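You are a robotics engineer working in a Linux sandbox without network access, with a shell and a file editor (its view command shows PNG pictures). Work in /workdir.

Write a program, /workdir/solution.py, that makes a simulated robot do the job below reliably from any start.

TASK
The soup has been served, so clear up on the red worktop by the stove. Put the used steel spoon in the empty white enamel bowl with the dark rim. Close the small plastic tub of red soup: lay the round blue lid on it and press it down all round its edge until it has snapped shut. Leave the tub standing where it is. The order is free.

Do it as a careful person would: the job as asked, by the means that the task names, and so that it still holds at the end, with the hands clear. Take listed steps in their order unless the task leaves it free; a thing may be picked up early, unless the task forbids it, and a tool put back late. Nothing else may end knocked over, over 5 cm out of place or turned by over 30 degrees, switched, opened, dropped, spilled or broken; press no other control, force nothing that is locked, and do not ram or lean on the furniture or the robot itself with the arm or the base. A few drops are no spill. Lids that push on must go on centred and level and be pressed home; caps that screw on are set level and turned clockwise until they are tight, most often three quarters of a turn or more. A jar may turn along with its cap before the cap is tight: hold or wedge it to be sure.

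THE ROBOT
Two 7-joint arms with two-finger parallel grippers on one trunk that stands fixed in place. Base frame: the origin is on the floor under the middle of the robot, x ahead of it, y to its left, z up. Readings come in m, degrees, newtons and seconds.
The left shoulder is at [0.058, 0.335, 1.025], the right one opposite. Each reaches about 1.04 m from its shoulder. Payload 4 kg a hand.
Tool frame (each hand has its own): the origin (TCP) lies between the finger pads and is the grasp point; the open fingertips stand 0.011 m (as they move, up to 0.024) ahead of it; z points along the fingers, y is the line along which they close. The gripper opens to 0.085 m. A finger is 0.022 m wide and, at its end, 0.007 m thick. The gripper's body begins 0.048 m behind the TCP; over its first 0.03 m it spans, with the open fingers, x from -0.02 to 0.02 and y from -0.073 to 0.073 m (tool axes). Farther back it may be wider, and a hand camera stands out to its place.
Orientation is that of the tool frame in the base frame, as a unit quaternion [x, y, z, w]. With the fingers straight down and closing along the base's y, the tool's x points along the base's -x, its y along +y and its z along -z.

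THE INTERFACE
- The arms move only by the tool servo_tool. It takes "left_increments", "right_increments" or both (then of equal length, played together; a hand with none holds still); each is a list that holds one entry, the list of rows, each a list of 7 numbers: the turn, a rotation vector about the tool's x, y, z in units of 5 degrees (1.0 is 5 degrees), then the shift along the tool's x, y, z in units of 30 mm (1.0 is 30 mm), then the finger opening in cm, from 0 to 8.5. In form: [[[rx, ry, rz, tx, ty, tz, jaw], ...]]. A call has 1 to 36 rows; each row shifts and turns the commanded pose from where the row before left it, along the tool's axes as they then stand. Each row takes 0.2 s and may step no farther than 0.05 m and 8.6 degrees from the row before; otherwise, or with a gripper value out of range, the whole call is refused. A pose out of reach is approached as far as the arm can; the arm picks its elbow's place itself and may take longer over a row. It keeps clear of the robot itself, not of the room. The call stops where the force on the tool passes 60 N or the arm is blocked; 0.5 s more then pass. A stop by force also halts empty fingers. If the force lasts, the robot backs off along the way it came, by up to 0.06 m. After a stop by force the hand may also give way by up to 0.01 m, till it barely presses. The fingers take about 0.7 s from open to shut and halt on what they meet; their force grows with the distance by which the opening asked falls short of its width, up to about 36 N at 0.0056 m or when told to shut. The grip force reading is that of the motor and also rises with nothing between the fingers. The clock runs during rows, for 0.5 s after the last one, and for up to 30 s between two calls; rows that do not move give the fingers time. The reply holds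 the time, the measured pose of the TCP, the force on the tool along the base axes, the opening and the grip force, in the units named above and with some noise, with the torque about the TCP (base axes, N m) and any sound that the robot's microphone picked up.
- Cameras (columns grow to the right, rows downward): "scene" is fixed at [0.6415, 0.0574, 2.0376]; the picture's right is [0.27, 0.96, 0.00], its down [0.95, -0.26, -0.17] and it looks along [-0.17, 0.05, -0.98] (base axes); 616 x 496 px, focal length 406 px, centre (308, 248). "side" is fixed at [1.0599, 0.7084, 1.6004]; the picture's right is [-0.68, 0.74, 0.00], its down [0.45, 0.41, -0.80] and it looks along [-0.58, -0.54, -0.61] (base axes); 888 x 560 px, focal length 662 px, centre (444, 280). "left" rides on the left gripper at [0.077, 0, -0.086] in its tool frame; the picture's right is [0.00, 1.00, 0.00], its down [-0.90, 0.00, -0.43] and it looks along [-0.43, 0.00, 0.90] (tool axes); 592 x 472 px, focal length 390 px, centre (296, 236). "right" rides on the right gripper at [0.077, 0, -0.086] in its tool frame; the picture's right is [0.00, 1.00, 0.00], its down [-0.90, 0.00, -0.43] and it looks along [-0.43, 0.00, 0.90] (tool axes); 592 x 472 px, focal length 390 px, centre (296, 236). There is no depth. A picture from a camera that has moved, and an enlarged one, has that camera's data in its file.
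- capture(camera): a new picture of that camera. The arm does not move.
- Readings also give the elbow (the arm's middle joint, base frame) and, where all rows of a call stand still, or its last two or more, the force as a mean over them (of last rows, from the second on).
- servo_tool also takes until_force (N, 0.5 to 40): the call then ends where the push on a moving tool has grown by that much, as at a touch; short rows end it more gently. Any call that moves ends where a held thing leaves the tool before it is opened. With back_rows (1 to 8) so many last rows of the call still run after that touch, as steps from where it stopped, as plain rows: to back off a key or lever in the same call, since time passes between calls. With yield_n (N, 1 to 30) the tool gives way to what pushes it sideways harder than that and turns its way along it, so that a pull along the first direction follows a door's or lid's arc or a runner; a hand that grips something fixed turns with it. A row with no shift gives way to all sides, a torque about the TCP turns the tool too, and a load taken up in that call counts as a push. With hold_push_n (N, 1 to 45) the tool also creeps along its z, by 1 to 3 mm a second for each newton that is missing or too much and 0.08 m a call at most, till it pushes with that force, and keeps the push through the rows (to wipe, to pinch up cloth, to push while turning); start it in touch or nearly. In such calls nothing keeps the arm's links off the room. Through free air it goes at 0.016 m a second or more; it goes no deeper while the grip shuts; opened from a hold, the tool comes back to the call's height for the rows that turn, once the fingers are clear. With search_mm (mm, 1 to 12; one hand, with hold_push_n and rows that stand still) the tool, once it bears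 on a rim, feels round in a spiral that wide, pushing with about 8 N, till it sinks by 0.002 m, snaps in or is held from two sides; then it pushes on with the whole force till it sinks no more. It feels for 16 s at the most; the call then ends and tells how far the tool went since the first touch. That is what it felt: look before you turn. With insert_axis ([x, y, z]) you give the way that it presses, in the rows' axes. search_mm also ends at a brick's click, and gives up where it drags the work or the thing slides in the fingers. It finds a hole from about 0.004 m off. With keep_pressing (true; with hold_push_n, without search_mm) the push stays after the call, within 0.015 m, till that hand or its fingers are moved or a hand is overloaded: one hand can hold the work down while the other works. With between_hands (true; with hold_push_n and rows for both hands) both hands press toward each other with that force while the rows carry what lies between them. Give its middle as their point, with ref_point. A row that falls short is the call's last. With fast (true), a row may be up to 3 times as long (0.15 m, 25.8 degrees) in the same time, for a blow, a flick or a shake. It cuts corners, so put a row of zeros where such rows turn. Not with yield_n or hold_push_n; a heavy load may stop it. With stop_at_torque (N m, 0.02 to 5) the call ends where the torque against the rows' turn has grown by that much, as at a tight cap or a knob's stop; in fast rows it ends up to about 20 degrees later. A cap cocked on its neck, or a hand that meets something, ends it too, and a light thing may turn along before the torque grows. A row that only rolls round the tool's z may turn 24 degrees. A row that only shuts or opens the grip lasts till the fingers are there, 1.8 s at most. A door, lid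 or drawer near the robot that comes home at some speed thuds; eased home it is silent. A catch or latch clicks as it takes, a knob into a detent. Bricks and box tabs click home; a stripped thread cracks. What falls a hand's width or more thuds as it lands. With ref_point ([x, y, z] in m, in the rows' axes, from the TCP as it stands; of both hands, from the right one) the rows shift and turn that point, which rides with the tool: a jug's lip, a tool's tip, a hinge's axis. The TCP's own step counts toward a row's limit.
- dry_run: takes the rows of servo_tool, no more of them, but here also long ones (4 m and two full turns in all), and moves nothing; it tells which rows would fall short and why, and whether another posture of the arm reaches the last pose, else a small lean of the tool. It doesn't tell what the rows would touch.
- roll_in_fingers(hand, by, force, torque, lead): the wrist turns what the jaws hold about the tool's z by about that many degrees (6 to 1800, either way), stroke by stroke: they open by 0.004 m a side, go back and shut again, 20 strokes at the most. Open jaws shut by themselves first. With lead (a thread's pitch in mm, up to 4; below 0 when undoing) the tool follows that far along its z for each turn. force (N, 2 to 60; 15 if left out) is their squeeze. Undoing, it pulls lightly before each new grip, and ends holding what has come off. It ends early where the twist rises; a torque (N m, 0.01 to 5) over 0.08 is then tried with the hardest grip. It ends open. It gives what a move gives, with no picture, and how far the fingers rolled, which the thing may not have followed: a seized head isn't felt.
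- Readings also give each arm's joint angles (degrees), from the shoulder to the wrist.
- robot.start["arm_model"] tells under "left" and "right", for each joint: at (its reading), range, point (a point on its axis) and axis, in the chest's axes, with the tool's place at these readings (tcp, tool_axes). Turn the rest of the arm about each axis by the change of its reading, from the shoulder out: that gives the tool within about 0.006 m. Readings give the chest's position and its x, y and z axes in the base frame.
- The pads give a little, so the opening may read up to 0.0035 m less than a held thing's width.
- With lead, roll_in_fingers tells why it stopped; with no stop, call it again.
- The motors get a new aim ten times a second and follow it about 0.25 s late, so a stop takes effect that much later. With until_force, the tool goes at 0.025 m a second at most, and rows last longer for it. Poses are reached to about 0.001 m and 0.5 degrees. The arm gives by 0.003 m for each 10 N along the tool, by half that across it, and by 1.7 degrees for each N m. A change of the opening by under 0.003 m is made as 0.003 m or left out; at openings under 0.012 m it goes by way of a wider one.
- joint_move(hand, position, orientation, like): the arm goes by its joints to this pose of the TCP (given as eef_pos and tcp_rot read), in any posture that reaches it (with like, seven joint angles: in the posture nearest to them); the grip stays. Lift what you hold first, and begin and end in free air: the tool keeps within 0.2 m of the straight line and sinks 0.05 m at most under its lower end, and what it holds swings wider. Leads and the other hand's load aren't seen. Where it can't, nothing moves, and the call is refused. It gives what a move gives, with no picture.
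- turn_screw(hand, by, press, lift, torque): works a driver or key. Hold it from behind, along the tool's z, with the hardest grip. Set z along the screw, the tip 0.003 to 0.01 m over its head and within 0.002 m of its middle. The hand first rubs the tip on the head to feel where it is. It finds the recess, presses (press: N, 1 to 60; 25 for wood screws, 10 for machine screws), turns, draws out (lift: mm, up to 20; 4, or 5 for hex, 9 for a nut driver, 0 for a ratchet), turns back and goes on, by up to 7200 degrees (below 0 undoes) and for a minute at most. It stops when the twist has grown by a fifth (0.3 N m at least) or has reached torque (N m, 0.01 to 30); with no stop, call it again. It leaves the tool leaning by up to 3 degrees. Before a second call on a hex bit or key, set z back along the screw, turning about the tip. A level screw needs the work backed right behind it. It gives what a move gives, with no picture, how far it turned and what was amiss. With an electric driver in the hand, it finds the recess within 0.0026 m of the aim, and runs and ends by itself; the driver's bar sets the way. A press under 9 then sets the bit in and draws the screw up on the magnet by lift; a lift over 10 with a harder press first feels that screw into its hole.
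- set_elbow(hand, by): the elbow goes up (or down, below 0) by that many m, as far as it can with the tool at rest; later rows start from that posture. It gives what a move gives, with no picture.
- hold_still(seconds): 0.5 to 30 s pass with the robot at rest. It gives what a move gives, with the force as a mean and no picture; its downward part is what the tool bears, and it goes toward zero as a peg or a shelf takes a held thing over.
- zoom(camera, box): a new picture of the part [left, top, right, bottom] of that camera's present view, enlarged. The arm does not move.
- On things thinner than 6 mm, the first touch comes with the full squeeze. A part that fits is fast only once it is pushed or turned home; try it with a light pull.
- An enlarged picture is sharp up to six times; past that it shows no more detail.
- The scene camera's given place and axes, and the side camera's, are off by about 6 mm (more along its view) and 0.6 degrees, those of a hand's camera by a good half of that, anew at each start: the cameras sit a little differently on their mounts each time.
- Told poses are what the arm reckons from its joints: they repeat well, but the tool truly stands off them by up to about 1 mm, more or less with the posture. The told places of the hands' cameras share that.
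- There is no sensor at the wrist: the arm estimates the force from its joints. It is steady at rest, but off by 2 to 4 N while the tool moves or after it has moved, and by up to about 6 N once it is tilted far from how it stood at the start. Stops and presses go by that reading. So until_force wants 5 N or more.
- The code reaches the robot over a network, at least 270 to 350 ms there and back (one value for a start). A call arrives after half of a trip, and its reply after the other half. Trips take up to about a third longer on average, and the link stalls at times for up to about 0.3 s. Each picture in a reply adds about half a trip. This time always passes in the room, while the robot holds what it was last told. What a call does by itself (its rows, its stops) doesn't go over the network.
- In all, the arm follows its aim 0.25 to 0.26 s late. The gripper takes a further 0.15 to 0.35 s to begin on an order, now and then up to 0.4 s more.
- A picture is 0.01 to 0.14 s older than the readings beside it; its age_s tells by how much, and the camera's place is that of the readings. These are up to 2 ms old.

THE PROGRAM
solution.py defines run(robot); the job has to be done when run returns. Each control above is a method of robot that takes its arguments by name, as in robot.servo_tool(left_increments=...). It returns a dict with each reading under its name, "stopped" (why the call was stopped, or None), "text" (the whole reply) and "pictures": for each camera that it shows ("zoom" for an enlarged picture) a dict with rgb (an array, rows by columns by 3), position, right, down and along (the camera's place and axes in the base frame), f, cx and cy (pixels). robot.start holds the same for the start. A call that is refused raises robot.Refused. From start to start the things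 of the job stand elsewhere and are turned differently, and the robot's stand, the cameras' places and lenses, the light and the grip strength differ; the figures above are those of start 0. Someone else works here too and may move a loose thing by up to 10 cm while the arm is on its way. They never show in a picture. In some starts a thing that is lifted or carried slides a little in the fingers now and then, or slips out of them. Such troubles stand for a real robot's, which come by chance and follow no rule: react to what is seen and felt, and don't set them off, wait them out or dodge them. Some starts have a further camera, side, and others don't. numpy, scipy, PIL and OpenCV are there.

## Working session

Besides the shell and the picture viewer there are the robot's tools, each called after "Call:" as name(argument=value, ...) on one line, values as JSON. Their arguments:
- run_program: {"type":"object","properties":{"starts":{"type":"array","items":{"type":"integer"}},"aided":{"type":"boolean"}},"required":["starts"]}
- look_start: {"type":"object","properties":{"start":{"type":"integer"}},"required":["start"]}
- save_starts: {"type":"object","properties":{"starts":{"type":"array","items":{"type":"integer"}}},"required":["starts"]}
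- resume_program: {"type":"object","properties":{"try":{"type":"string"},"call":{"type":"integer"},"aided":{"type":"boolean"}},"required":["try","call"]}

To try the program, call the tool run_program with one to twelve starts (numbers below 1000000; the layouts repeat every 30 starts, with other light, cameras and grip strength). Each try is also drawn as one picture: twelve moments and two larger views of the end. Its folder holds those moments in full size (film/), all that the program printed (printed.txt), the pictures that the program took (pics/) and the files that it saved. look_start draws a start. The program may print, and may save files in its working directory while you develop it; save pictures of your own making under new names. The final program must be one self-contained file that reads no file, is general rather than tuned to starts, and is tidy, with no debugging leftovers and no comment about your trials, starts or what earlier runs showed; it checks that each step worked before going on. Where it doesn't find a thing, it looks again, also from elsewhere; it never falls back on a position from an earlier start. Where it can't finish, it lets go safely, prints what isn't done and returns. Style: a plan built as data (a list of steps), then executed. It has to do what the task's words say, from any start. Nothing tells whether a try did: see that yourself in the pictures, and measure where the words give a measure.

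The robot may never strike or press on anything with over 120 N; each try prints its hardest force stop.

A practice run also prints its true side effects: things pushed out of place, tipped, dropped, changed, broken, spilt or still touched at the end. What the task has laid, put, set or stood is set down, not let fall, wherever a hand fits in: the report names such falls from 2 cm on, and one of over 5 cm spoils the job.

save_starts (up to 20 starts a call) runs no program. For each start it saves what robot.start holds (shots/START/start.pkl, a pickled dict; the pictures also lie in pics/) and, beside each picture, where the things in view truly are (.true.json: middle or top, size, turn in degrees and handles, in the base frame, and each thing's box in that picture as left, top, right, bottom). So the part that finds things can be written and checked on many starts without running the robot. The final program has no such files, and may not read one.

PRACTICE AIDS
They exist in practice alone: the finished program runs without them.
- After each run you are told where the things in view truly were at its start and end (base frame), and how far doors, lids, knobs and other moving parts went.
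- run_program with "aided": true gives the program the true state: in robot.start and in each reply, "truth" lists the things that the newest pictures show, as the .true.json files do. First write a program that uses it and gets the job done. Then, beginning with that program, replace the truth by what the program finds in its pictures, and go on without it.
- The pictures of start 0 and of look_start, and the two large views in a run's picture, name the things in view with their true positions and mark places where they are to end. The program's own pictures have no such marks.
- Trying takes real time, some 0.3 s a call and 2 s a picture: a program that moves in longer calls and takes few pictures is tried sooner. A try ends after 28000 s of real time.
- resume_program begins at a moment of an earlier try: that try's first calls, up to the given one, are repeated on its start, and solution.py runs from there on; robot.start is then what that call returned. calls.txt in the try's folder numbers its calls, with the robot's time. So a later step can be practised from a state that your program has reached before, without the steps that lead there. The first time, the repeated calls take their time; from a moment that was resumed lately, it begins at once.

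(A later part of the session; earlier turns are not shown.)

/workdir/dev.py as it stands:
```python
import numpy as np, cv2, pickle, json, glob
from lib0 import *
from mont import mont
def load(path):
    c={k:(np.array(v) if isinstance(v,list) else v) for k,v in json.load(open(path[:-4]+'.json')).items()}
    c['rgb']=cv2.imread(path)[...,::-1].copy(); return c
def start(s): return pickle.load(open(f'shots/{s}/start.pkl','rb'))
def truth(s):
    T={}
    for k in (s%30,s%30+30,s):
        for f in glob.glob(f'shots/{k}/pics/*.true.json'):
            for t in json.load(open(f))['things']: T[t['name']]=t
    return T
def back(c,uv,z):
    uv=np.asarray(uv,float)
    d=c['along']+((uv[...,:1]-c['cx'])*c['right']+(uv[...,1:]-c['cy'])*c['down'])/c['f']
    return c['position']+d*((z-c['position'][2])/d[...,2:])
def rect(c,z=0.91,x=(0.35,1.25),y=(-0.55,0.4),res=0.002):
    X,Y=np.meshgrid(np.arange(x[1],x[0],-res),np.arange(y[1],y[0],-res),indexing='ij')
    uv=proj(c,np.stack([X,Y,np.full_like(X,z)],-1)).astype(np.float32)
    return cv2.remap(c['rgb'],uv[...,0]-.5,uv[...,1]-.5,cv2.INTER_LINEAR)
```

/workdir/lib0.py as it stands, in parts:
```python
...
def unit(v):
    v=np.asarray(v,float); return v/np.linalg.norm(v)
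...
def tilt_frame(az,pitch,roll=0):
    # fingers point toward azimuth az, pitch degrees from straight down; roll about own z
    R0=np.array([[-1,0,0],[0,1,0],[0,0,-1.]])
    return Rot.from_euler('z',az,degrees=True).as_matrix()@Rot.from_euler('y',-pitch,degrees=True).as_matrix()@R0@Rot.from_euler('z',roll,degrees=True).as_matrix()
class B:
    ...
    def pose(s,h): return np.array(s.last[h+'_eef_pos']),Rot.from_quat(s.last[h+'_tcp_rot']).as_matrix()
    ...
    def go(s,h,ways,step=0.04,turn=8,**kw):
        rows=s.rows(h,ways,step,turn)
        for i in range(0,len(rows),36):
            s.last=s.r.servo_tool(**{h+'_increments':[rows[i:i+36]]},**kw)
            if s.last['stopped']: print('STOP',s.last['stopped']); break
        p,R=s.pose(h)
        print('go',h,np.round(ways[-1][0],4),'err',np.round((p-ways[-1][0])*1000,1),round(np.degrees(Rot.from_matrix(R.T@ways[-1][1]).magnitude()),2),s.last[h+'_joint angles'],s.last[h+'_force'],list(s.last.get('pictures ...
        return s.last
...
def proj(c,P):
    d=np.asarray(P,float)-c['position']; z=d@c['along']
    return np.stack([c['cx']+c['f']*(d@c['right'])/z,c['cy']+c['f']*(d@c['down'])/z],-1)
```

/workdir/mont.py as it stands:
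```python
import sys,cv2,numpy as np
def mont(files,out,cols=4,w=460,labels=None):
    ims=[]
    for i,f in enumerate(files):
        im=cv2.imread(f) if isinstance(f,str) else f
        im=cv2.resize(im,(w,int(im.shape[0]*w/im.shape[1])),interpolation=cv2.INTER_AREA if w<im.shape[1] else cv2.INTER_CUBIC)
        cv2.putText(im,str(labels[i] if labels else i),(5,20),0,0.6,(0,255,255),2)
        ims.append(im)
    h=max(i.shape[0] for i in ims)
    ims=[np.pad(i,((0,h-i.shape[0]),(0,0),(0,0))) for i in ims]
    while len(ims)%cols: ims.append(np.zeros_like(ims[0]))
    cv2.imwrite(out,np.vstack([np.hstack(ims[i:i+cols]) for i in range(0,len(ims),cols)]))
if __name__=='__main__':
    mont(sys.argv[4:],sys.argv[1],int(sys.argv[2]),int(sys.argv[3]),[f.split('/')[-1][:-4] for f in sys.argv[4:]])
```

View /workdir/tmp/m.png

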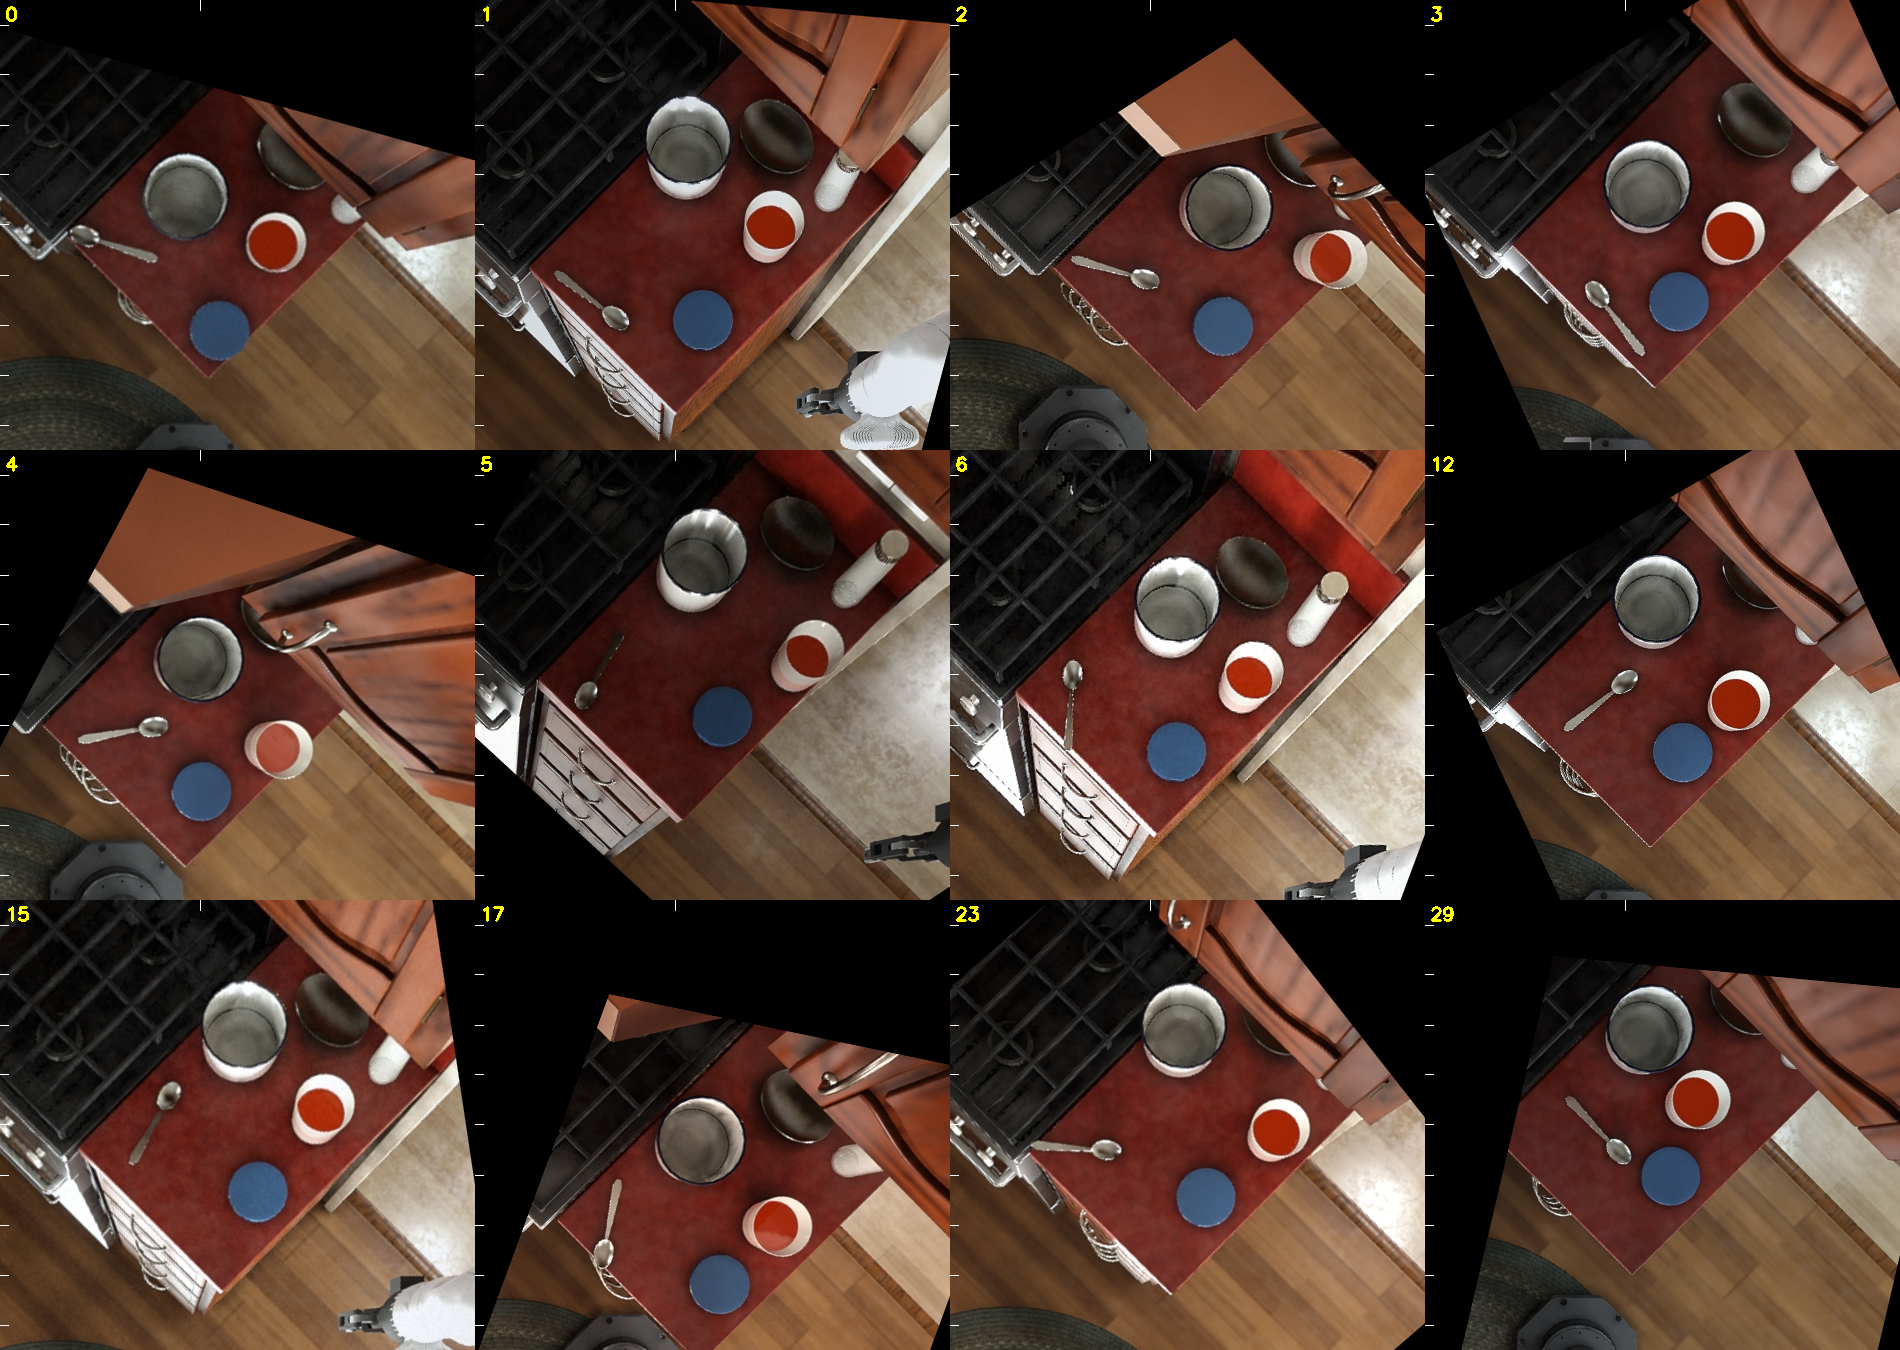

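View /workdir/tmp/m2.png

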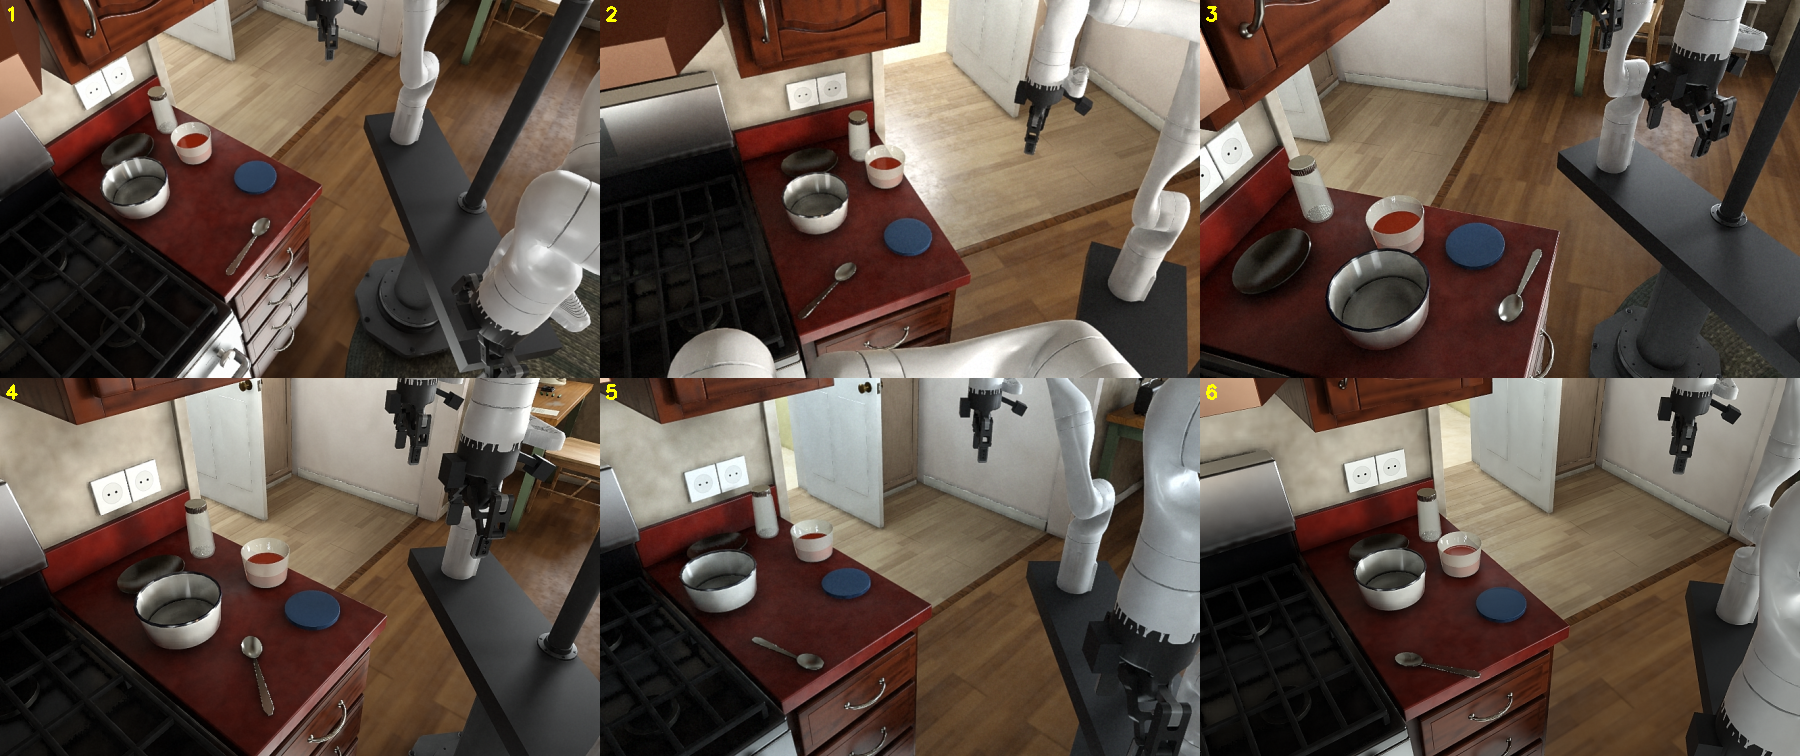

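```bash
cd /workdir; cat > kin.py <<'E'
import numpy as np
from scipy.spatial.transform import Rotation as Rot
class Kin:
    def __init__(s,start,h):
        m=start['arm_model'][h]; s.at=np.array(m['at']); s.rng=np.array(m['range']); s.c=np.array(start['chest position'])
        s.pt=np.array(m['point'])+s.c; s.ax=np.array(m['axis']); s.ax/=np.linalg.norm(s.ax,axis=1)[:,None]
        s.tcp=np.array(m['tcp'])+s.c; s.R=Rot.from_matrix(np.array(m['tool_axes']).T).as_matrix()
    def fk(s,q):
        R=np.eye(3); t=np.zeros(3); P=[];A=[]
        for i in range(7):
            P.append(R@s.pt[i]+t); A.append(R@s.ax[i])
            k=s.ax[i]; a=np.radians(q[i]-s.at[i]); K=np.array([[0,-k[2],k[1]],[k[2],0,-k[0]],[-k[1],k[0],0]])
            Ri=np.eye(3)+np.sin(a)*K+(1-np.cos(a))*K@K
            t=R@(s.pt[i]-Ri@s.pt[i])+t; R=R@Ri
        return R@s.tcp+t,R@s.R,np.array(P),np.array(A)
    def ik(s,p,R,q0,it=60):
        q=np.array(q0,float)
        for _ in range(it):
            a,S,P,A=s.fk(q); e=np.r_[p-a,0.3*Rot.from_matrix(R@S.T).as_rotvec()]
            if np.linalg.norm(e)<2e-4: break
            J=np.vstack([np.cross(A,a-P).T,0.3*A.T]); free=np.ones(7)
            for _ in range(3):
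                Jf=J*free; d=np.degrees(Jf.T@np.linalg.solve(Jf@Jf.T+1e-4*np.eye(6),e))
                d*=min(1,15/max(1e-9,abs(d).max()))
                bad=((q+d<s.rng[:,0])|(q+d>s.rng[:,1]))&(free>0)
                if not bad.any(): break
                free[bad]=0
            q=np.clip(q+d,*s.rng.T)
        return q,np.linalg.norm(e)
E
python3 -c "
from dev import *
from kin import Kin
c=load('runs/003_start0/pics/013_right.png')
k=592/600
for u in [(375,1030-956),(10,1297-956),(560,1360-956)]: print(back(c,np.array(u)*k,0.91))
K=Kin(start(0),'right')
p,R,P,A=K.fk([28.4, 42.2, -2.0, 55.4, 1.3, 82.5, 160.0]); print(p,R,P)
print(np.linalg.norm(P[3]-P[1]),np.linalg.norm(P[5]-P[3]),np.linalg.norm(p-P[5]))
for lid in ([0.597,-0.039],[0.484,-0.088],[0.703,-0.095],[0.765,-0.14],[0.844,-0.129],[0.743,-0.327],[0.6,-0.18]):
  for az in (45,70):
    for roll in (90,-90):
        R=tilt_frame(az,90,roll); p=np.r_[lid,0.915]-0.09*R[:,2]
        q=np.array(K.at)
        R0=tilt_frame(0,0); p0=K.tcp
        rv=Rot.from_matrix(R0.T@R).as_rotvec()
        for t in np.linspace(0,1,15): q,e=K.ik(p0+(p-p0)*t,R0@Rot.from_rotvec(rv*t).as_matrix(),q)
        print(lid,az,roll,np.round(q),round(e,4),'cam side',np.round(R[:,0],1))
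"
```

```text
[ 0.50383975 -0.02265588  0.91      ]
[ 0.66137836 -0.17645547  0.91      ]
[0.65330628 0.12509738 0.91      ]
[ 0.57688032 -0.0384574   0.98616736] [[-9.84650201e-01 -1.74531331e-01 -1.67230702e-03]
 [-1.74531712e-01  9.84651550e-01  8.35467966e-05]
 [ 1.63205817e-03  3.74134978e-04 -9.99998598e-01]] [[ 0.06       -0.33        0.8967    ]
 [ 0.06250813 -0.33476542  1.0251    ]
 [ 0.18988839 -0.27313589  1.18093016]
 [ 0.31097213 -0.20040933  1.33693278]
 [ 0.4867201  -0.0913426   1.30961244]
 [ 0.57745195 -0.03860229  1.29566685]
 [ 0.57715274 -0.03841916  1.12816716]]
0.4207441030107944 0.31447717276926634 0.3095000581059783
[0.597, -0.039] 45 90 [135. -93. 123. 140.  41. -57. 159.] 0.0 cam side [-0.7  0.7 -0. ]
[0.597, -0.039] 45 -90 [-34.  75. -80. 143. 168.  65. 164.] 0.1058 cam side [ 0.7 -0.7 -0. ]
[0.597, -0.039] 70 90 [-56. 108. -85. 110.  25.  16. 174.] 0.0001 cam side [-0.9  0.3 -0. ]
[0.597, -0.039] 70 -90 [-50.  74. -79. 115. 170.  -5. 165.] 0.137 cam side [ 0.9 -0.3 -0. ]
[0.484, -0.088] 45 90 [148. -81. 175. 145.  82. -96. 136.] 0.0452 cam side [-0.7  0.7 -0. ]
[0.484, -0.088] 45 -90 [-107. -123. -123.  143.  122.  112.  -14.] 0.0889 cam side [ 0.7 -0.7 -0. ]
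[0.484, -0.088] 70 90 [ 103. -108.  104.  130.   27.   15.  175.] 0.0001 cam side [-0.9  0.3 -0. ]
[0.484, -0.088] 70 -90 [ -98. -122. -112.  145.  -46. -103.  162.] 0.1977 cam side [ 0.9 -0.3 -0. ]
[0.703, -0.095] 45 90 [-54. 105. -79. 118.  24. -22. 174.] 0.0001 cam side [-0.7  0.7 -0. ]
[0.703, -0.095] 45 -90 [-46.  75. -77. 123. 174.  33. 163.] 0.1035 cam side [ 0.7 -0.7 -0. ]
[0.703, -0.095] 70 90 [-50. 109. -95.  86.  24.  36. 175.] 0.0001 cam side [-0.9  0.3 -0. ]
[0.703, -0.095] 70 -90 [  16.  126.  125.   89.  -57. -117.  149.] 0.0 cam side [ 0.9 -0.3 -0. ]
[0.765, -0.14] 45 90 [-55. 106. -85. 105.  24.  -7. 173.] 0.0001 cam side [-0.7  0.7 -0. ]
[0.765, -0.14] 45 -90 [-52.  85. -79. 107. 174.  10. 174.] 0.082 cam side [ 0.7 -0.7 -0. ]
[0.765, -0.14] 70 90 [ -45.  110. -103.   68.   27.   50.  175.] 0.0 cam side [-0.9  0.3 -0. ]
[0.765, -0.14] 70 -90 [   7.  120.  128.   71.  -52. -114.  158.] 0.0 cam side [ 0.9 -0.3 -0. ]
[0.844, -0.129] 45 90 [-46. 107. -90.  90.  22.   1. 175.] 0.0 cam side [-0.7  0.7 -0. ]
[0.844, -0.129] 45 -90 [-41.  76. -73.  93. 172.   7. 162.] 0.1115 cam side [ 0.7 -0.7 -0. ]
[0.844, -0.129] 70 90 [ -29.  111. -123.   44.   41.   63.  174.] 0.0 cam side [-0.9  0.3 -0. ]
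[0.844, -0.129] 70 -90 [147. -91. 103.  40. 173. -64. 174.] 0.0818 cam side [ 0.9 -0.3 -0. ]
[0.743, -0.327] 45 90 [-73. 109. -91.  94.  25.  25. 174.] 0.0001 cam side [-0.7  0.7 -0. ]
[0.743, -0.327] 45 -90 [-70.  84. -78.  95. 173. -21. 173.] 0.0985 cam side [ 0.7 -0.7 -0. ]
[0.743, -0.327] 70 90 [ -50.  111. -120.   48.   37.   80.  174.] 0.0 cam side [-0.9  0.3 -0. ]
[0.743, -0.327] 70 -90 [126. -92. 101.  45. 175. -80. 175.] 0.0883 cam side [ 0.9 -0.3 -0. ]
[0.6, -0.18] 45 90 [ 100. -106.  108.  134.   29.  -13.  174.] 0.0001 cam side [-0.7  0.7 -0. ]
[0.6, -0.18] 45 -90 [-121. -120. -102.  137.  142.  102.  -17.] 0.1264 cam side [ 0.7 -0.7 -0. ]
[0.6, -0.18] 70 90 [-69. 110. -91.  99.  24.  41. 174.] 0.0001 cam side [-0.9  0.3 -0. ]
[0.6, -0.18] 70 -90 [-171. -120.  -50.   85.  -58. -112.  144.] 0.172 cam side [ 0.9 -0.3 -0. ]
```

```bash
cd /workdir; python3 -c "
from dev import *
from kin import Kin
rng=np.random.default_rng(0)
def sols(K,p,R,n=60):
    out=[]
    for i in range(n):
        q0=np.array([rng.uniform(-90,90),rng.uniform(0,70),rng.uniform(-70,70),rng.uniform(40,140),rng.uniform(-170,170),rng.uniform(-110,110),rng.uniform(-170,170)])
        q,e=K.ik(p,R,q0,40)
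        if e<5e-4: out.append((K.fk(q)[2][3],q))
    out.sort(key=lambda x:-x[0][2]); return out
K=Kin(start(0),'right')
for lid in ([0.58,-0.06],[0.46,-0.11],[0.765,-0.14],[0.743,-0.327]):
  for az in (45,70):
    for roll in (90,):
        R=tilt_frame(az,90,roll); p=np.r_[lid,0.915]-0.09*R[:,2]
        S=sols(K,p,R); print(lid,az,roll,len(S))
        for el,q in S[:30:6]: print('    ',np.round(el,2),np.round(q))
"
```

```text
[0.58, -0.06] 45 90 37
     [ 0.45 -0.35  1.19] [  -3.   67.    1.  142. -128.  109.  -69.]
     [ 0.45 -0.31  1.19] [   3.   67.    8.  142. -130.  114.  -74.]
     [ 0.39 -0.57  1.11] [142. -79. 143. 143.  54. -74. 140.]
     [ 0.34 -0.64  1.  ] [-47.  95. -58. 140.  40. -55. 160.]
     [ 0.31 -0.66  0.94] [-51. 102. -65. 140.  33. -49. 172.]
[0.58, -0.06] 70 90 47
     [ 0.41 -0.44  1.23] [-16.  61.  -0. 114. -94.  89. -95.]
     [ 0.43 -0.38  1.22] [ -6.  62.  13. 114. -99. 100. -97.]
     [ 0.44 -0.33  1.21] [   2.   64.   24.  114.   77. -110.   81.]
     [ 0.38 -0.54  1.2 ] [-33.  65. -24. 113. -86.  68. -95.]
     [ 0.36 -0.58  1.18] [-39.  69. -34. 113.  98. -59.  84.]
[0.46, -0.11] 45 90 0
[0.46, -0.11] 70 90 50
     [ 0.39 -0.51  1.22] [-28.  62.   4. 130. -80.  91. -78.]
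     [ 0.35 -0.57  1.22] [-39.  63. -11. 130. 102. -78. 100.]
     [ 0.31 -0.62  1.2 ] [-48.  66. -23. 129. 105. -67.  97.]
     [ 0.29 -0.64  1.18] [-53.  68. -29. 129. 107. -60.  95.]
     [ 0.2  -0.72  1.08] [ -69.   83.  -53.  129.  -58.   33. -101.]
[0.765, -0.14] 45 90 57
     [ 0.42 -0.42  1.22] [-13.  62.  -0. 107.  58. -84.  80.]
     [ 0.42 -0.43  1.22] [-15.  62.  -3. 107.  59. -82.  82.]
     [ 0.43 -0.35  1.22] [ -2.  63.  15. 107.  52. -94.  73.]
     [ 0.4  -0.5   1.21] [ -26.   65.  -20.  106. -116.   70.  -91.]
     [ 0.44 -0.28  1.19] [   9.   66.   31.  108.   44. -104.   64.]
[0.765, -0.14] 70 90 54
     [ 0.44 -0.46  1.16] [ -19.   72.   -1.   69.  -91.   88. -129.]
     [ 0.45 -0.43  1.16] [-14.  72.   9.  69.  82. -94.  50.]
     [ 0.45 -0.42  1.16] [-12.  72.  12.  70.  79. -97.  50.]
     [ 0.41 -0.53  1.14] [-29.  74. -23.  69. 106. -74.  49.]
     [ 0.39 -0.58  1.11] [ 140.  -79.  138.   71.  -55.   64. -136.]
[0.743, -0.327] 45 90 54
     [ 0.37 -0.54  1.21] [ -34.   64.    2.   96. -100.   88. -110.]
     [ 0.39 -0.52  1.21] [ -28.   64.   10.   96. -105.   94. -112.]
     [ 0.4 -0.5  1.2] [-25.  65.  16.  96.  73. -98.  67.]
     [ 0.43 -0.44  1.18] [ -16.   68.   30.   96.   64. -109.   62.]
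     [ 0.28 -0.66  1.17] [-55.  71. -33.  95.  99. -60.  70.]
[0.743, -0.327] 70 90 55
     [ 0.41 -0.55  1.11] [ -32.   79.    6.   49.  -86.  104. -141.]
     [ 0.39 -0.58  1.11] [-37.  79.  -6.  49. 104. -99.  38.]
     [ 0.38 -0.59  1.1 ] [-38.  79. -12.  49. 109. -96.  37.]
     [ 0.37 -0.6   1.1 ] [-40.  80. -17.  49. 113. -94.  36.]
     [ 0.44 -0.51  1.09] [ -24.   80.   29.   50.   73. -115.   37.]
```

```bash
cd /workdir; cat > ex.py <<'E'
U=unit([1,-1,0]); V=unit([1,1,0]); Z=np.array([0,0,1.])
def ext(g): return 0.0102+np.sqrt(0.0571**2-(g/2-0.005)**2)-0.043
class E(B):
    def T(s,tag=''):
        r=s.r.capture(camera='scene'); T={t['name']:t for t in r['truth']}
        print('TRUTH',tag,{k:(t['centre'],t['tilt'],t['foot_top_z']) for k,t in T.items() if 'tub' in k}); return T
    def zoomat(s,cam,P,r):
        c=s.r.start['pictures'][cam] if cam in('scene','side') and cam in s.r.start['pictures'] else s.r.capture(camera=cam)['pictures'][cam]
        u=proj(c,P); k=r*c['f']/((P-c['position'])@c['along']); H,W=c['rgb'].shape[:2]
        return s.r.zoom(camera=cam,box=[int(max(0,u[0]-k)),int(max(0,u[1]-k)),int(min(W,u[0]+k)),int(min(H,u[1]+k))])
    def jm(s,h,p,R,like=None):
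        kw={} if like is None else {'like':[float(x) for x in like]}
        s.last=s.r.joint_move(hand=h,position=[float(x) for x in p],orientation=[float(x) for x in Rot.from_matrix(R).as_quat()],**kw)
        print('jm',np.round(s.pose(h)[0]-p,4),s.last[h+'_joint angles'],s.last[h+'_elbow'],s.last['stopped'],s.last['time'])
    def jaws(s,h,cm):
        s.jaw[h]=cm; s.last=s.r.servo_tool(**{h+'_increments':[[[0,0,0,0,0,0,cm]]]}); print('jaws',s.last[h+'_finger_gap'],s.last[h+'_grip_force'],s.last[h+'_force'],s.extra())
    def extra(s): return [l for l in s.last['text'].split('\n') if not l.startswith(('left_','right_','chest','time','right joints','left joints'))]
E
cat lib0.py kin.py ex.py > solution.py; cat >> solution.py <<'E'
def run(robot):
    b=E(robot); T=b.T(); h='right'
    lid=np.array(T['soup tub lid']['centre']); tub=np.array(T['soup tub']['centre'])
    corner=np.array([0.506,-0.021,0.91])
    R=tilt_frame(45,0,180)   # camera on the far side
    g=0.045; off=0.011+np.sqrt(0.058**2-(g/2)**2); z=0.91+0.003+ext(g)
    p=lid+V*(off+0.012); p[2]=z
    b.jm(h,p+Z*0.12,R,like=[28,42,0,55,0,82,15])
    b.jaws(h,g*100)
    b.go(h,[(p,R)])
    goal=lid+V*(0.028-(lid-corner)@V); q=goal+V*off; q[2]=z
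    b.go(h,[(q,R)],step=0.006)
    b.zoomat('side',goal,0.1)
    b.go(h,[(q+V*0.005,R),(q+Z*0.12,R)])
    T=b.T('pushed'); lid=np.array(T['soup tub lid']['centre']); print(goal)
    R=tilt_frame(60,90,90); a=R[:,2]
    p=lid-a*(0.058+0.024-0.010)
    b.jm(h,p-a*0.05+Z*0.12,R,like=[-16,61,0,120,-100,95,-90])
    b.jaws(h,3.5)
    b.go(h,[(p-a*0.05,R)])
    robot.capture(camera='right')
    b.go(h,[(p,R)],step=0.01)
    robot.capture(camera='right'); b.zoomat('side',lid,0.1)
    b.jaws(h,0)
    robot.capture(camera='right'); b.zoomat('side',lid,0.1); b.T('gripped')
    b.go(h,[(p+Z*0.11,R)],step=0.015)
    robot.capture(camera='right'); b.T('lifted')
    q=tub-a*0.072; q[2]=1.005
    b.go(h,[(q+Z*0.02,R),(q,R)],step=0.02)
    robot.capture(camera='right'); b.zoomat('side',tub+Z*0.04,0.1); b.zoomat('scene',tub+Z*0.04,0.1); b.T('over')
E
```

```text
(no output)
```

Call:
run_program(starts=[0], aided=true)

```text
start 0: the program crashed; ended at 1 s after 2 calls; force stops 0; side effects: none; picture: runs/004_start0/film.png
truly, at the start (base frame, m): spoon middle [0.765, 0.171, 0.914], turned 73.0 degrees; enamel bowl middle [0.849, 0.031, 0.953], turned -49.0 degrees; soup tub middle [0.765, -0.14, 0.945], turned -85.0 degrees; soup tub lid middle [0.597, -0.039, 0.915], turned -135.0 degrees
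truly, at the end (base frame, m): spoon middle [0.765, 0.171, 0.914], turned 73.0 degrees; enamel bowl middle [0.849, 0.031, 0.953], turned -49.0 degrees; soup tub middle [0.765, -0.14, 0.945], turned -85.0 degrees; soup tub lid middle [0.597, -0.039, 0.915], turned -135.0 degrees
TRUTH  {'soup tub': ([0.765, -0.14, 0.945], 0, [0.91, 0.98]), 'soup tub lid': ([0.597, -0.039, 0.915], 0, [0.91, 0.92])}
Traceback (most recent call last):
  File "solution.py", line 93, in run
    b.jm(h,p+Z*0.12,R,like=[28,42,0,55,0,82,15])
    ~~~~^^^^^^^^^^^^^^^^^^^^^^^^^^^^^^^^^^^^^^^^
  File "solution.py", line 81, in jm
    s.last=s.r.joint_move(hand=h,position=[float(x) for x in p],orientation=[float(x) for x in Rot.from_matrix(R).as_quat()],**kw)
           ~~~~~~~~~~~~~~^^^^^^^^^^^^^^^^^^^^^^^^^^^^^^^^^^^^^^^^^^^^^^^^^^^^^^^^^^^^^^^^^^^^^^^^^^^^^^^^^^^^^^^^^^^^^^^^^^^^^^^^^
Refused: it found no way there; nothing moved
```

```bash
cd /workdir; python3 - <<'E'
s=open('solution.py').read()
s=s.replace("R=tilt_frame(45,0,180)   # camera on the far side","R=tilt_frame(45,20,180)")
s=s.replace("g=0.045; off=0.011+np.sqrt(0.058**2-(g/2)**2); z=0.91+0.003+ext(g)","g=0.045; sn,cs=np.sin(np.radians(20)),np.cos(np.radians(20)); z=0.91+0.003+ext(g)*cs+0.011*sn; off=np.sqrt(0.058**2-(g/2)**2)+0.011/cs-(z-0.92)*sn/cs")
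s=s.replace("b.jm(h,p+Z*0.12,R,like","b.jm(h,p+Z*0.08,R,like").replace("(q+Z*0.12,R)])","(q+Z*0.08,R)])")
open('solution.py','w').write(s)
E
```

```text
(no output)
```

Call:
run_program(starts=[0], aided=true)

```text
start 0: the program ran to its end; ended at 42 s after 27 calls; force stops 0; side effects: soup tub lid is still touched; picture: runs/005_start0/film.png
truly, at the start (base frame, m): spoon middle [0.765, 0.171, 0.914], turned 73.0 degrees; enamel bowl middle [0.849, 0.031, 0.953], turned -49.0 degrees; soup tub middle [0.765, -0.14, 0.945], turned -85.0 degrees; soup tub lid middle [0.597, -0.039, 0.915], turned -135.0 degrees
truly, at the end (base frame, m): spoon middle [0.765, 0.171, 0.914], turned 73.0 degrees; enamel bowl middle [0.849, 0.031, 0.953], turned -49.0 degrees; soup tub middle [0.765, -0.14, 0.945], turned -85.0 degrees; soup tub lid middle [0.765, -0.14, 1.001], turned -135.0 degrees; sugar shaker middle [0.841, -0.29, 0.977], turned -135.0 degrees; shaker cap middle [0.841, -0.29, 1.04], turned -135.0 degrees; spoon rest middle [0.947, -0.184, 0.922], turned -135.0 degrees; stove-side top drawer middle [0.796, -0.014, 0.768], slid to 0.0 (shut 0.0, open 0.41); stove-side second drawer middle [0.795, -0.014, 0.602], slid to 0.0 (shut 0.0, open 0.41)
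truly, parts that move: stove-side top drawer slides from 0 (shut) to 410 (open) mm: 0 at the start, 0 to 0 on the way, 0 at the end; front right burner knob turns from 0 (shut) to 170 (open) degrees: 0 at the start, 0 to 0 on the way, 0 at the end; stove-side second drawer slides from 0 (shut) to 410 (open) mm: 0 at the start, 0 to 0 on the way, 0 at the end
TRUTH  {'soup tub': ([0.765, -0.14, 0.945], 0, [0.91, 0.98]), 'soup tub lid': ([0.597, -0.039, 0.915], 0, [0.91, 0.92])}
jm [ 0.0003 -0.0001 -0.0005] [33.7, 39.4, 13.7, 58.8, -17.2, 64.5, 25.6] [0.2859, -0.186, 1.349] None 7.6
jaws 0.0453 0.1 [1.0, -0.3, -1.0] []
go right [0.6472 0.0112 0.937 ] err [-0.9  0.8  0.4] 0.3 [33.1, 42.2, 11.5, 68.5, -18.4, 52.1, 28.4] [0.1, -2.4, -1.6] []
go right [ 0.622 -0.014  0.937] err [-0.1 -0.4  0.2] 0.26 [32.4, 37.6, 11.0, 77.3, -18.2, 47.8, 30.4] [1.2, -1.9, -1.7] []
go right [ 0.622 -0.014  1.017] err [ 0.7 -0.6 -0.5] 0.18 [32.6, 34.2, 12.0, 68.1, -15.8, 60.3, 26.9] [0.1, -2.0, -2.2] []
TRUTH pushed {'soup tub': ([0.765, -0.14, 0.945], 0, [0.91, 0.98]), 'soup tub lid': ([0.581, -0.056, 0.915], 0, [0.91, 0.92])}
[ 0.58029899 -0.05570101  0.915     ]
jm [ 0.0004 -0.0001 -0.0003] [-25.2, 40.9, -9.4, 130.7, -101.2, 82.0, -97.2] [0.306, -0.452, 1.344] None 22.8
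jaws 0.0353 0.1 [1.7, -3.9, -2.3] []
go right [ 0.52   -0.1617  0.915 ] err [-0.6  0.6  0.7] 0.49 [-24.2, 62.2, -7.7, 127.0, -100.0, 85.1, -80.2] [2.8, -3.0, -2.1] []
go right [ 0.545  -0.1184  0.915 ] err [0.3 0.5 0.1] 0.36 [-18.5, 62.4, -11.4, 124.6, -108.0, 82.4, -80.9] [2.1, -3.1, -2.5] []
jaws 0.0099 35.7 [1.7, -2.6, -1.6] []
TRUTH gripped {'soup tub': ([0.765, -0.14, 0.945], 0, [0.91, 0.98]), 'soup tub lid': ([0.581, -0.056, 0.915], 0, [0.91, 0.92])}
go right [ 0.545  -0.1184  1.025 ] err [ 0.2  0.3 -0.1] 0.36 [-20.2, 43.5, -14.3, 127.9, -108.8, 77.3, -95.8] [2.0, -2.8, -2.3] []
TRUTH lifted {'soup tub': ([0.765, -0.14, 0.945], 0, [0.91, 0.98]), 'soup tub lid': ([0.581, -0.056, 1.022], 2, [1.014, 1.03])}
go right [ 0.729  -0.2024  1.005 ] err [0.4 0.2 0.6] 0.54 [-21.2, 56.5, -10.1, 88.3, -97.4, 74.7, -123.2] [1.3, -3.4, -2.1] []
TRUTH over {'soup tub': ([0.765, -0.14, 0.945], 0, [0.91, 0.98]), 'soup tub lid': ([0.765, -0.14, 1.001], 5, [0.989, 1.012])}
```

```bash
cd /workdir; cat runs/005_start0/calls.txt | tr '\n' ';'; python3 mont.py tmp/m.png 4 450 $(ls runs/005_start0/pics/*zoom*.png) $(ls runs/005_start0/pics/*right.png | tail -n +2) $(ls runs/005_start0/pics/*scene.png | tail -n 1)
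```

```text
1 0.3 s capture;2 7.6 s joint_move;3 9.3 s servo_tool;4 10.6 s servo_tool;5 12.7 s servo_tool;6 13.1 s zoom;7 14.9 s servo_tool;8 15.3 s capture;9 22.8 s joint_move;10 24.3 s servo_tool;11 25.7 s servo_tool;12 26.1 s capture;13 28.1 s servo_tool;14 28.5 s capture;15 29.0 s zoom;16 31.0 s servo_tool;17 31.4 s capture;18 31.9 s zoom;19 32.5 s capture;20 35.1 s servo_tool;21 35.5 s capture;22 36.0 s capture;23 39.7 s servo_tool;24 40.1 s capture;25 40.7 s zoom;26 41.3 s zoom;27 41.8 s capture;
```

View /workdir/tmp/m.png

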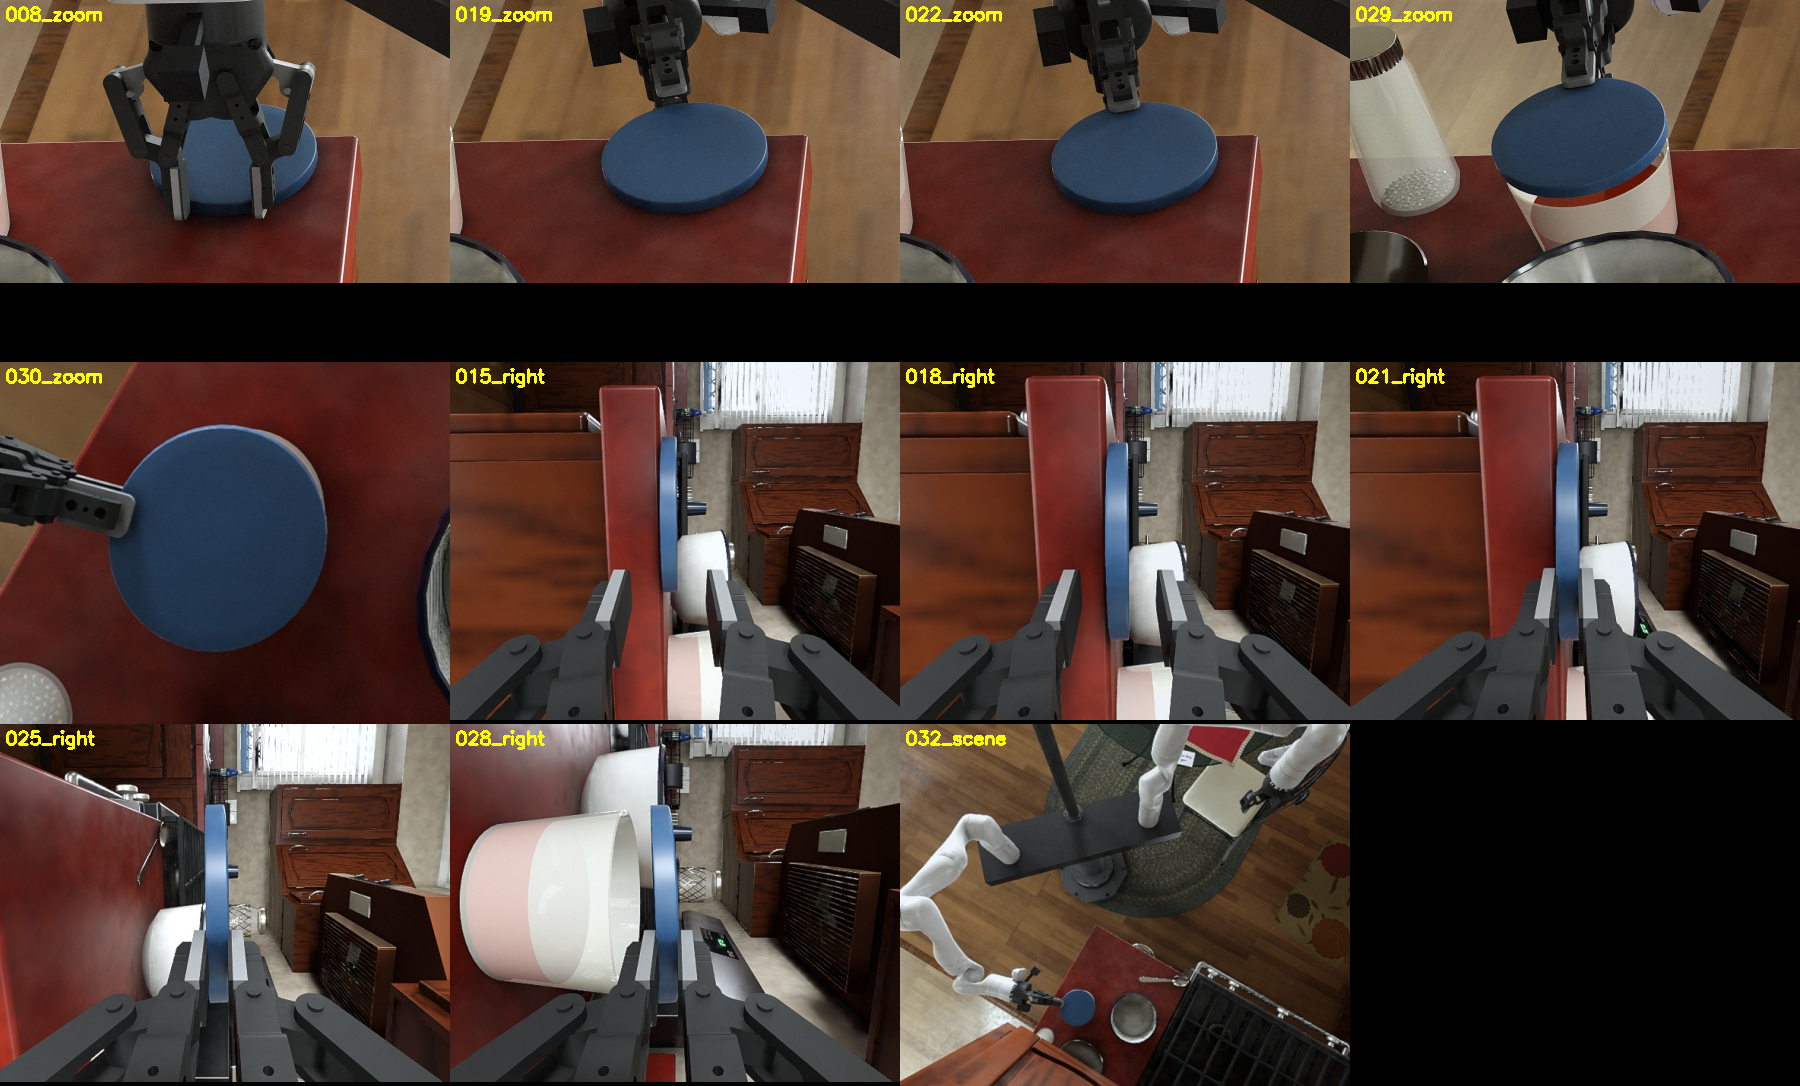

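```bash
cd /workdir; cat lib0.py kin.py ex.py > solution.py; cat >> solution.py <<'E'
def run(robot):
    b=E(robot); h='right'; b.jaw[h]=3.5
    lid=np.array([0.5805,-0.056,0.915]); tub=np.array([0.765,-0.14,0.945])
    R=tilt_frame(60,90,90); a=R[:,2]
    p=lid-a*(0.058+0.024-0.020)
    b.go(h,[(p,R)],step=0.01)
    b.jaws(h,0)
    b.go(h,[(p+Z*0.02+V*0.06,R)],step=0.015)
    for i in range(8):
        b.T(str(b.last['time'])); 
        if i in (0,7): robot.zoom(camera='right',box=[200,80,400,400])
        b.last=robot.hold_still(seconds=4); print(b.last['right_finger_gap'],b.last['right_force'],b.last['right_torque'])
E
```

```text
(no output)
```

Call:
resume_program(try="runs/005_start0", call=13, aided=true)

```text
start 0: the program ran to its end; ended at 78 s after 21 calls; force stops 1, the hardest at 88 N; side effects: soup tub lid is still touched; picture: runs/006_start0/film.png
truly, at the start (base frame, m): spoon middle [0.765, 0.171, 0.914], turned 73.0 degrees; enamel bowl middle [0.849, 0.031, 0.953], turned -49.0 degrees; soup tub middle [0.765, -0.14, 0.945], turned -85.0 degrees; soup tub lid middle [0.597, -0.039, 0.915], turned -135.0 degrees
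truly, at the end (base frame, m): spoon middle [0.765, 0.171, 0.914], turned 73.0 degrees; enamel bowl middle [0.849, 0.031, 0.953], turned -49.0 degrees; soup tub middle [0.765, -0.14, 0.945], turned -85.0 degrees; soup tub lid middle [0.583, -0.054, 0.917], turned -135.0 degrees; stove-side top drawer middle [0.796, -0.014, 0.768], slid to 0.0 (shut 0.0, open 0.41); sugar shaker middle [0.841, -0.29, 0.977], turned -135.0 degrees; shaker cap middle [0.841, -0.29, 1.04], turned -135.0 degrees; spoon rest middle [0.947, -0.184, 0.922], turned -135.0 degrees; stove-side second drawer middle [0.795, -0.014, 0.602], slid to 0.0 (shut 0.0, open 0.41)
truly, parts that move: stove-side top drawer slides from 0 (shut) to 410 (open) mm: 0 at the start, 0 to 0 on the way, 0 at the end; front right burner knob turns from 0 (shut) to 170 (open) degrees: 0 at the start, 0 to 0 on the way, 0 at the end; stove-side second drawer slides from 0 (shut) to 410 (open) mm: 0 at the start, 0 to 0 on the way, 0 at the end
go right [ 0.5495 -0.1097  0.915 ] err [-0.1 -0.2  0.2] 0.46 [-17.4, 62.1, -11.9, 124.2, -109.5, 81.7, -80.7] [0.6, -3.4, -2.5] []
jaws 0.0096 35.0 [0.5, -2.9, -0.1] []
STOP stopped in row 4 (right hand): the force on the tool passed its limit at 88 N (the readings are from after the stop); the commanded pose is now the measured one
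go right [ 0.5919 -0.0673  0.935 ] err [-39.4 -41.2 -17. ] 1.04 [-17.4, 61.4, -12.5, 124.1, -110.1, 80.7, -82.5] [-1.1, -6.8, 1.5] []
TRUTH 32.7 {'soup tub': ([0.765, -0.14, 0.945], 0, [0.91, 0.98]), 'soup tub lid': ([0.584, -0.054, 0.917], 2, [0.91, 0.924])}
0.0096 [0.8, -3.5, 0.0] [0.6, -0.4, 0.18]
TRUTH 38.7 {'soup tub': ([0.765, -0.14, 0.945], 0, [0.91, 0.98]), 'soup tub lid': ([0.583, -0.054, 0.917], 2, [0.91, 0.925])}
0.0096 [0.8, -3.4, 0.2] [0.62, -0.42, 0.19]
TRUTH 44.2 {'soup tub': ([0.765, -0.14, 0.945], 0, [0.91, 0.98]), 'soup tub lid': ([0.583, -0.054, 0.917], 2, [0.91, 0.925])}
0.0096 [0.8, -3.4, 0.3] [0.64, -0.43, 0.18]
TRUTH 49.7 {'soup tub': ([0.765, -0.14, 0.945], 0, [0.91, 0.98]), 'soup tub lid': ([0.583, -0.054, 0.917], 2, [0.91, 0.925])}
0.0096 [0.7, -3.4, 0.3] [0.63, -0.43, 0.19]
TRUTH 55.1 {'soup tub': ([0.765, -0.14, 0.945], 0, [0.91, 0.98]), 'soup tub lid': ([0.583, -0.054, 0.917], 2, [0.91, 0.925])}
0.0096 [0.7, -3.4, 0.4] [0.63, -0.44, 0.19]
TRUTH 60.5 {'soup tub': ([0.765, -0.14, 0.945], 0, [0.91, 0.98]), 'soup tub lid': ([0.583, -0.054, 0.917], 2, [0.91, 0.925])}
0.0096 [0.8, -3.4, 0.3] [0.63, -0.43, 0.18]
TRUTH 65.9 {'soup tub': ([0.765, -0.14, 0.945], 0, [0.91, 0.98]), 'soup tub lid': ([0.583, -0.054, 0.917], 2, [0.91, 0.925])}
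0.0096 [0.7, -3.3, 0.3] [0.65, -0.44, 0.17]
TRUTH 71.5 {'soup tub': ([0.765, -0.14, 0.945], 0, [0.91, 0.98]), 'soup tub lid': ([0.583, -0.054, 0.917], 2, [0.91, 0.925])}
0.0096 [0.6, -3.3, 0.3] [0.64, -0.43, 0.17]
```

```bash
cd /workdir; sed -i 's/b.go(h,\[(p+Z\*0.02+V\*0.06,R)\],step=0.015)/b.go(h,[(p+Z*0.1,R),(p+Z*0.1+V*0.06,R)],step=0.015)/' solution.py
```

```text
(no output)
```

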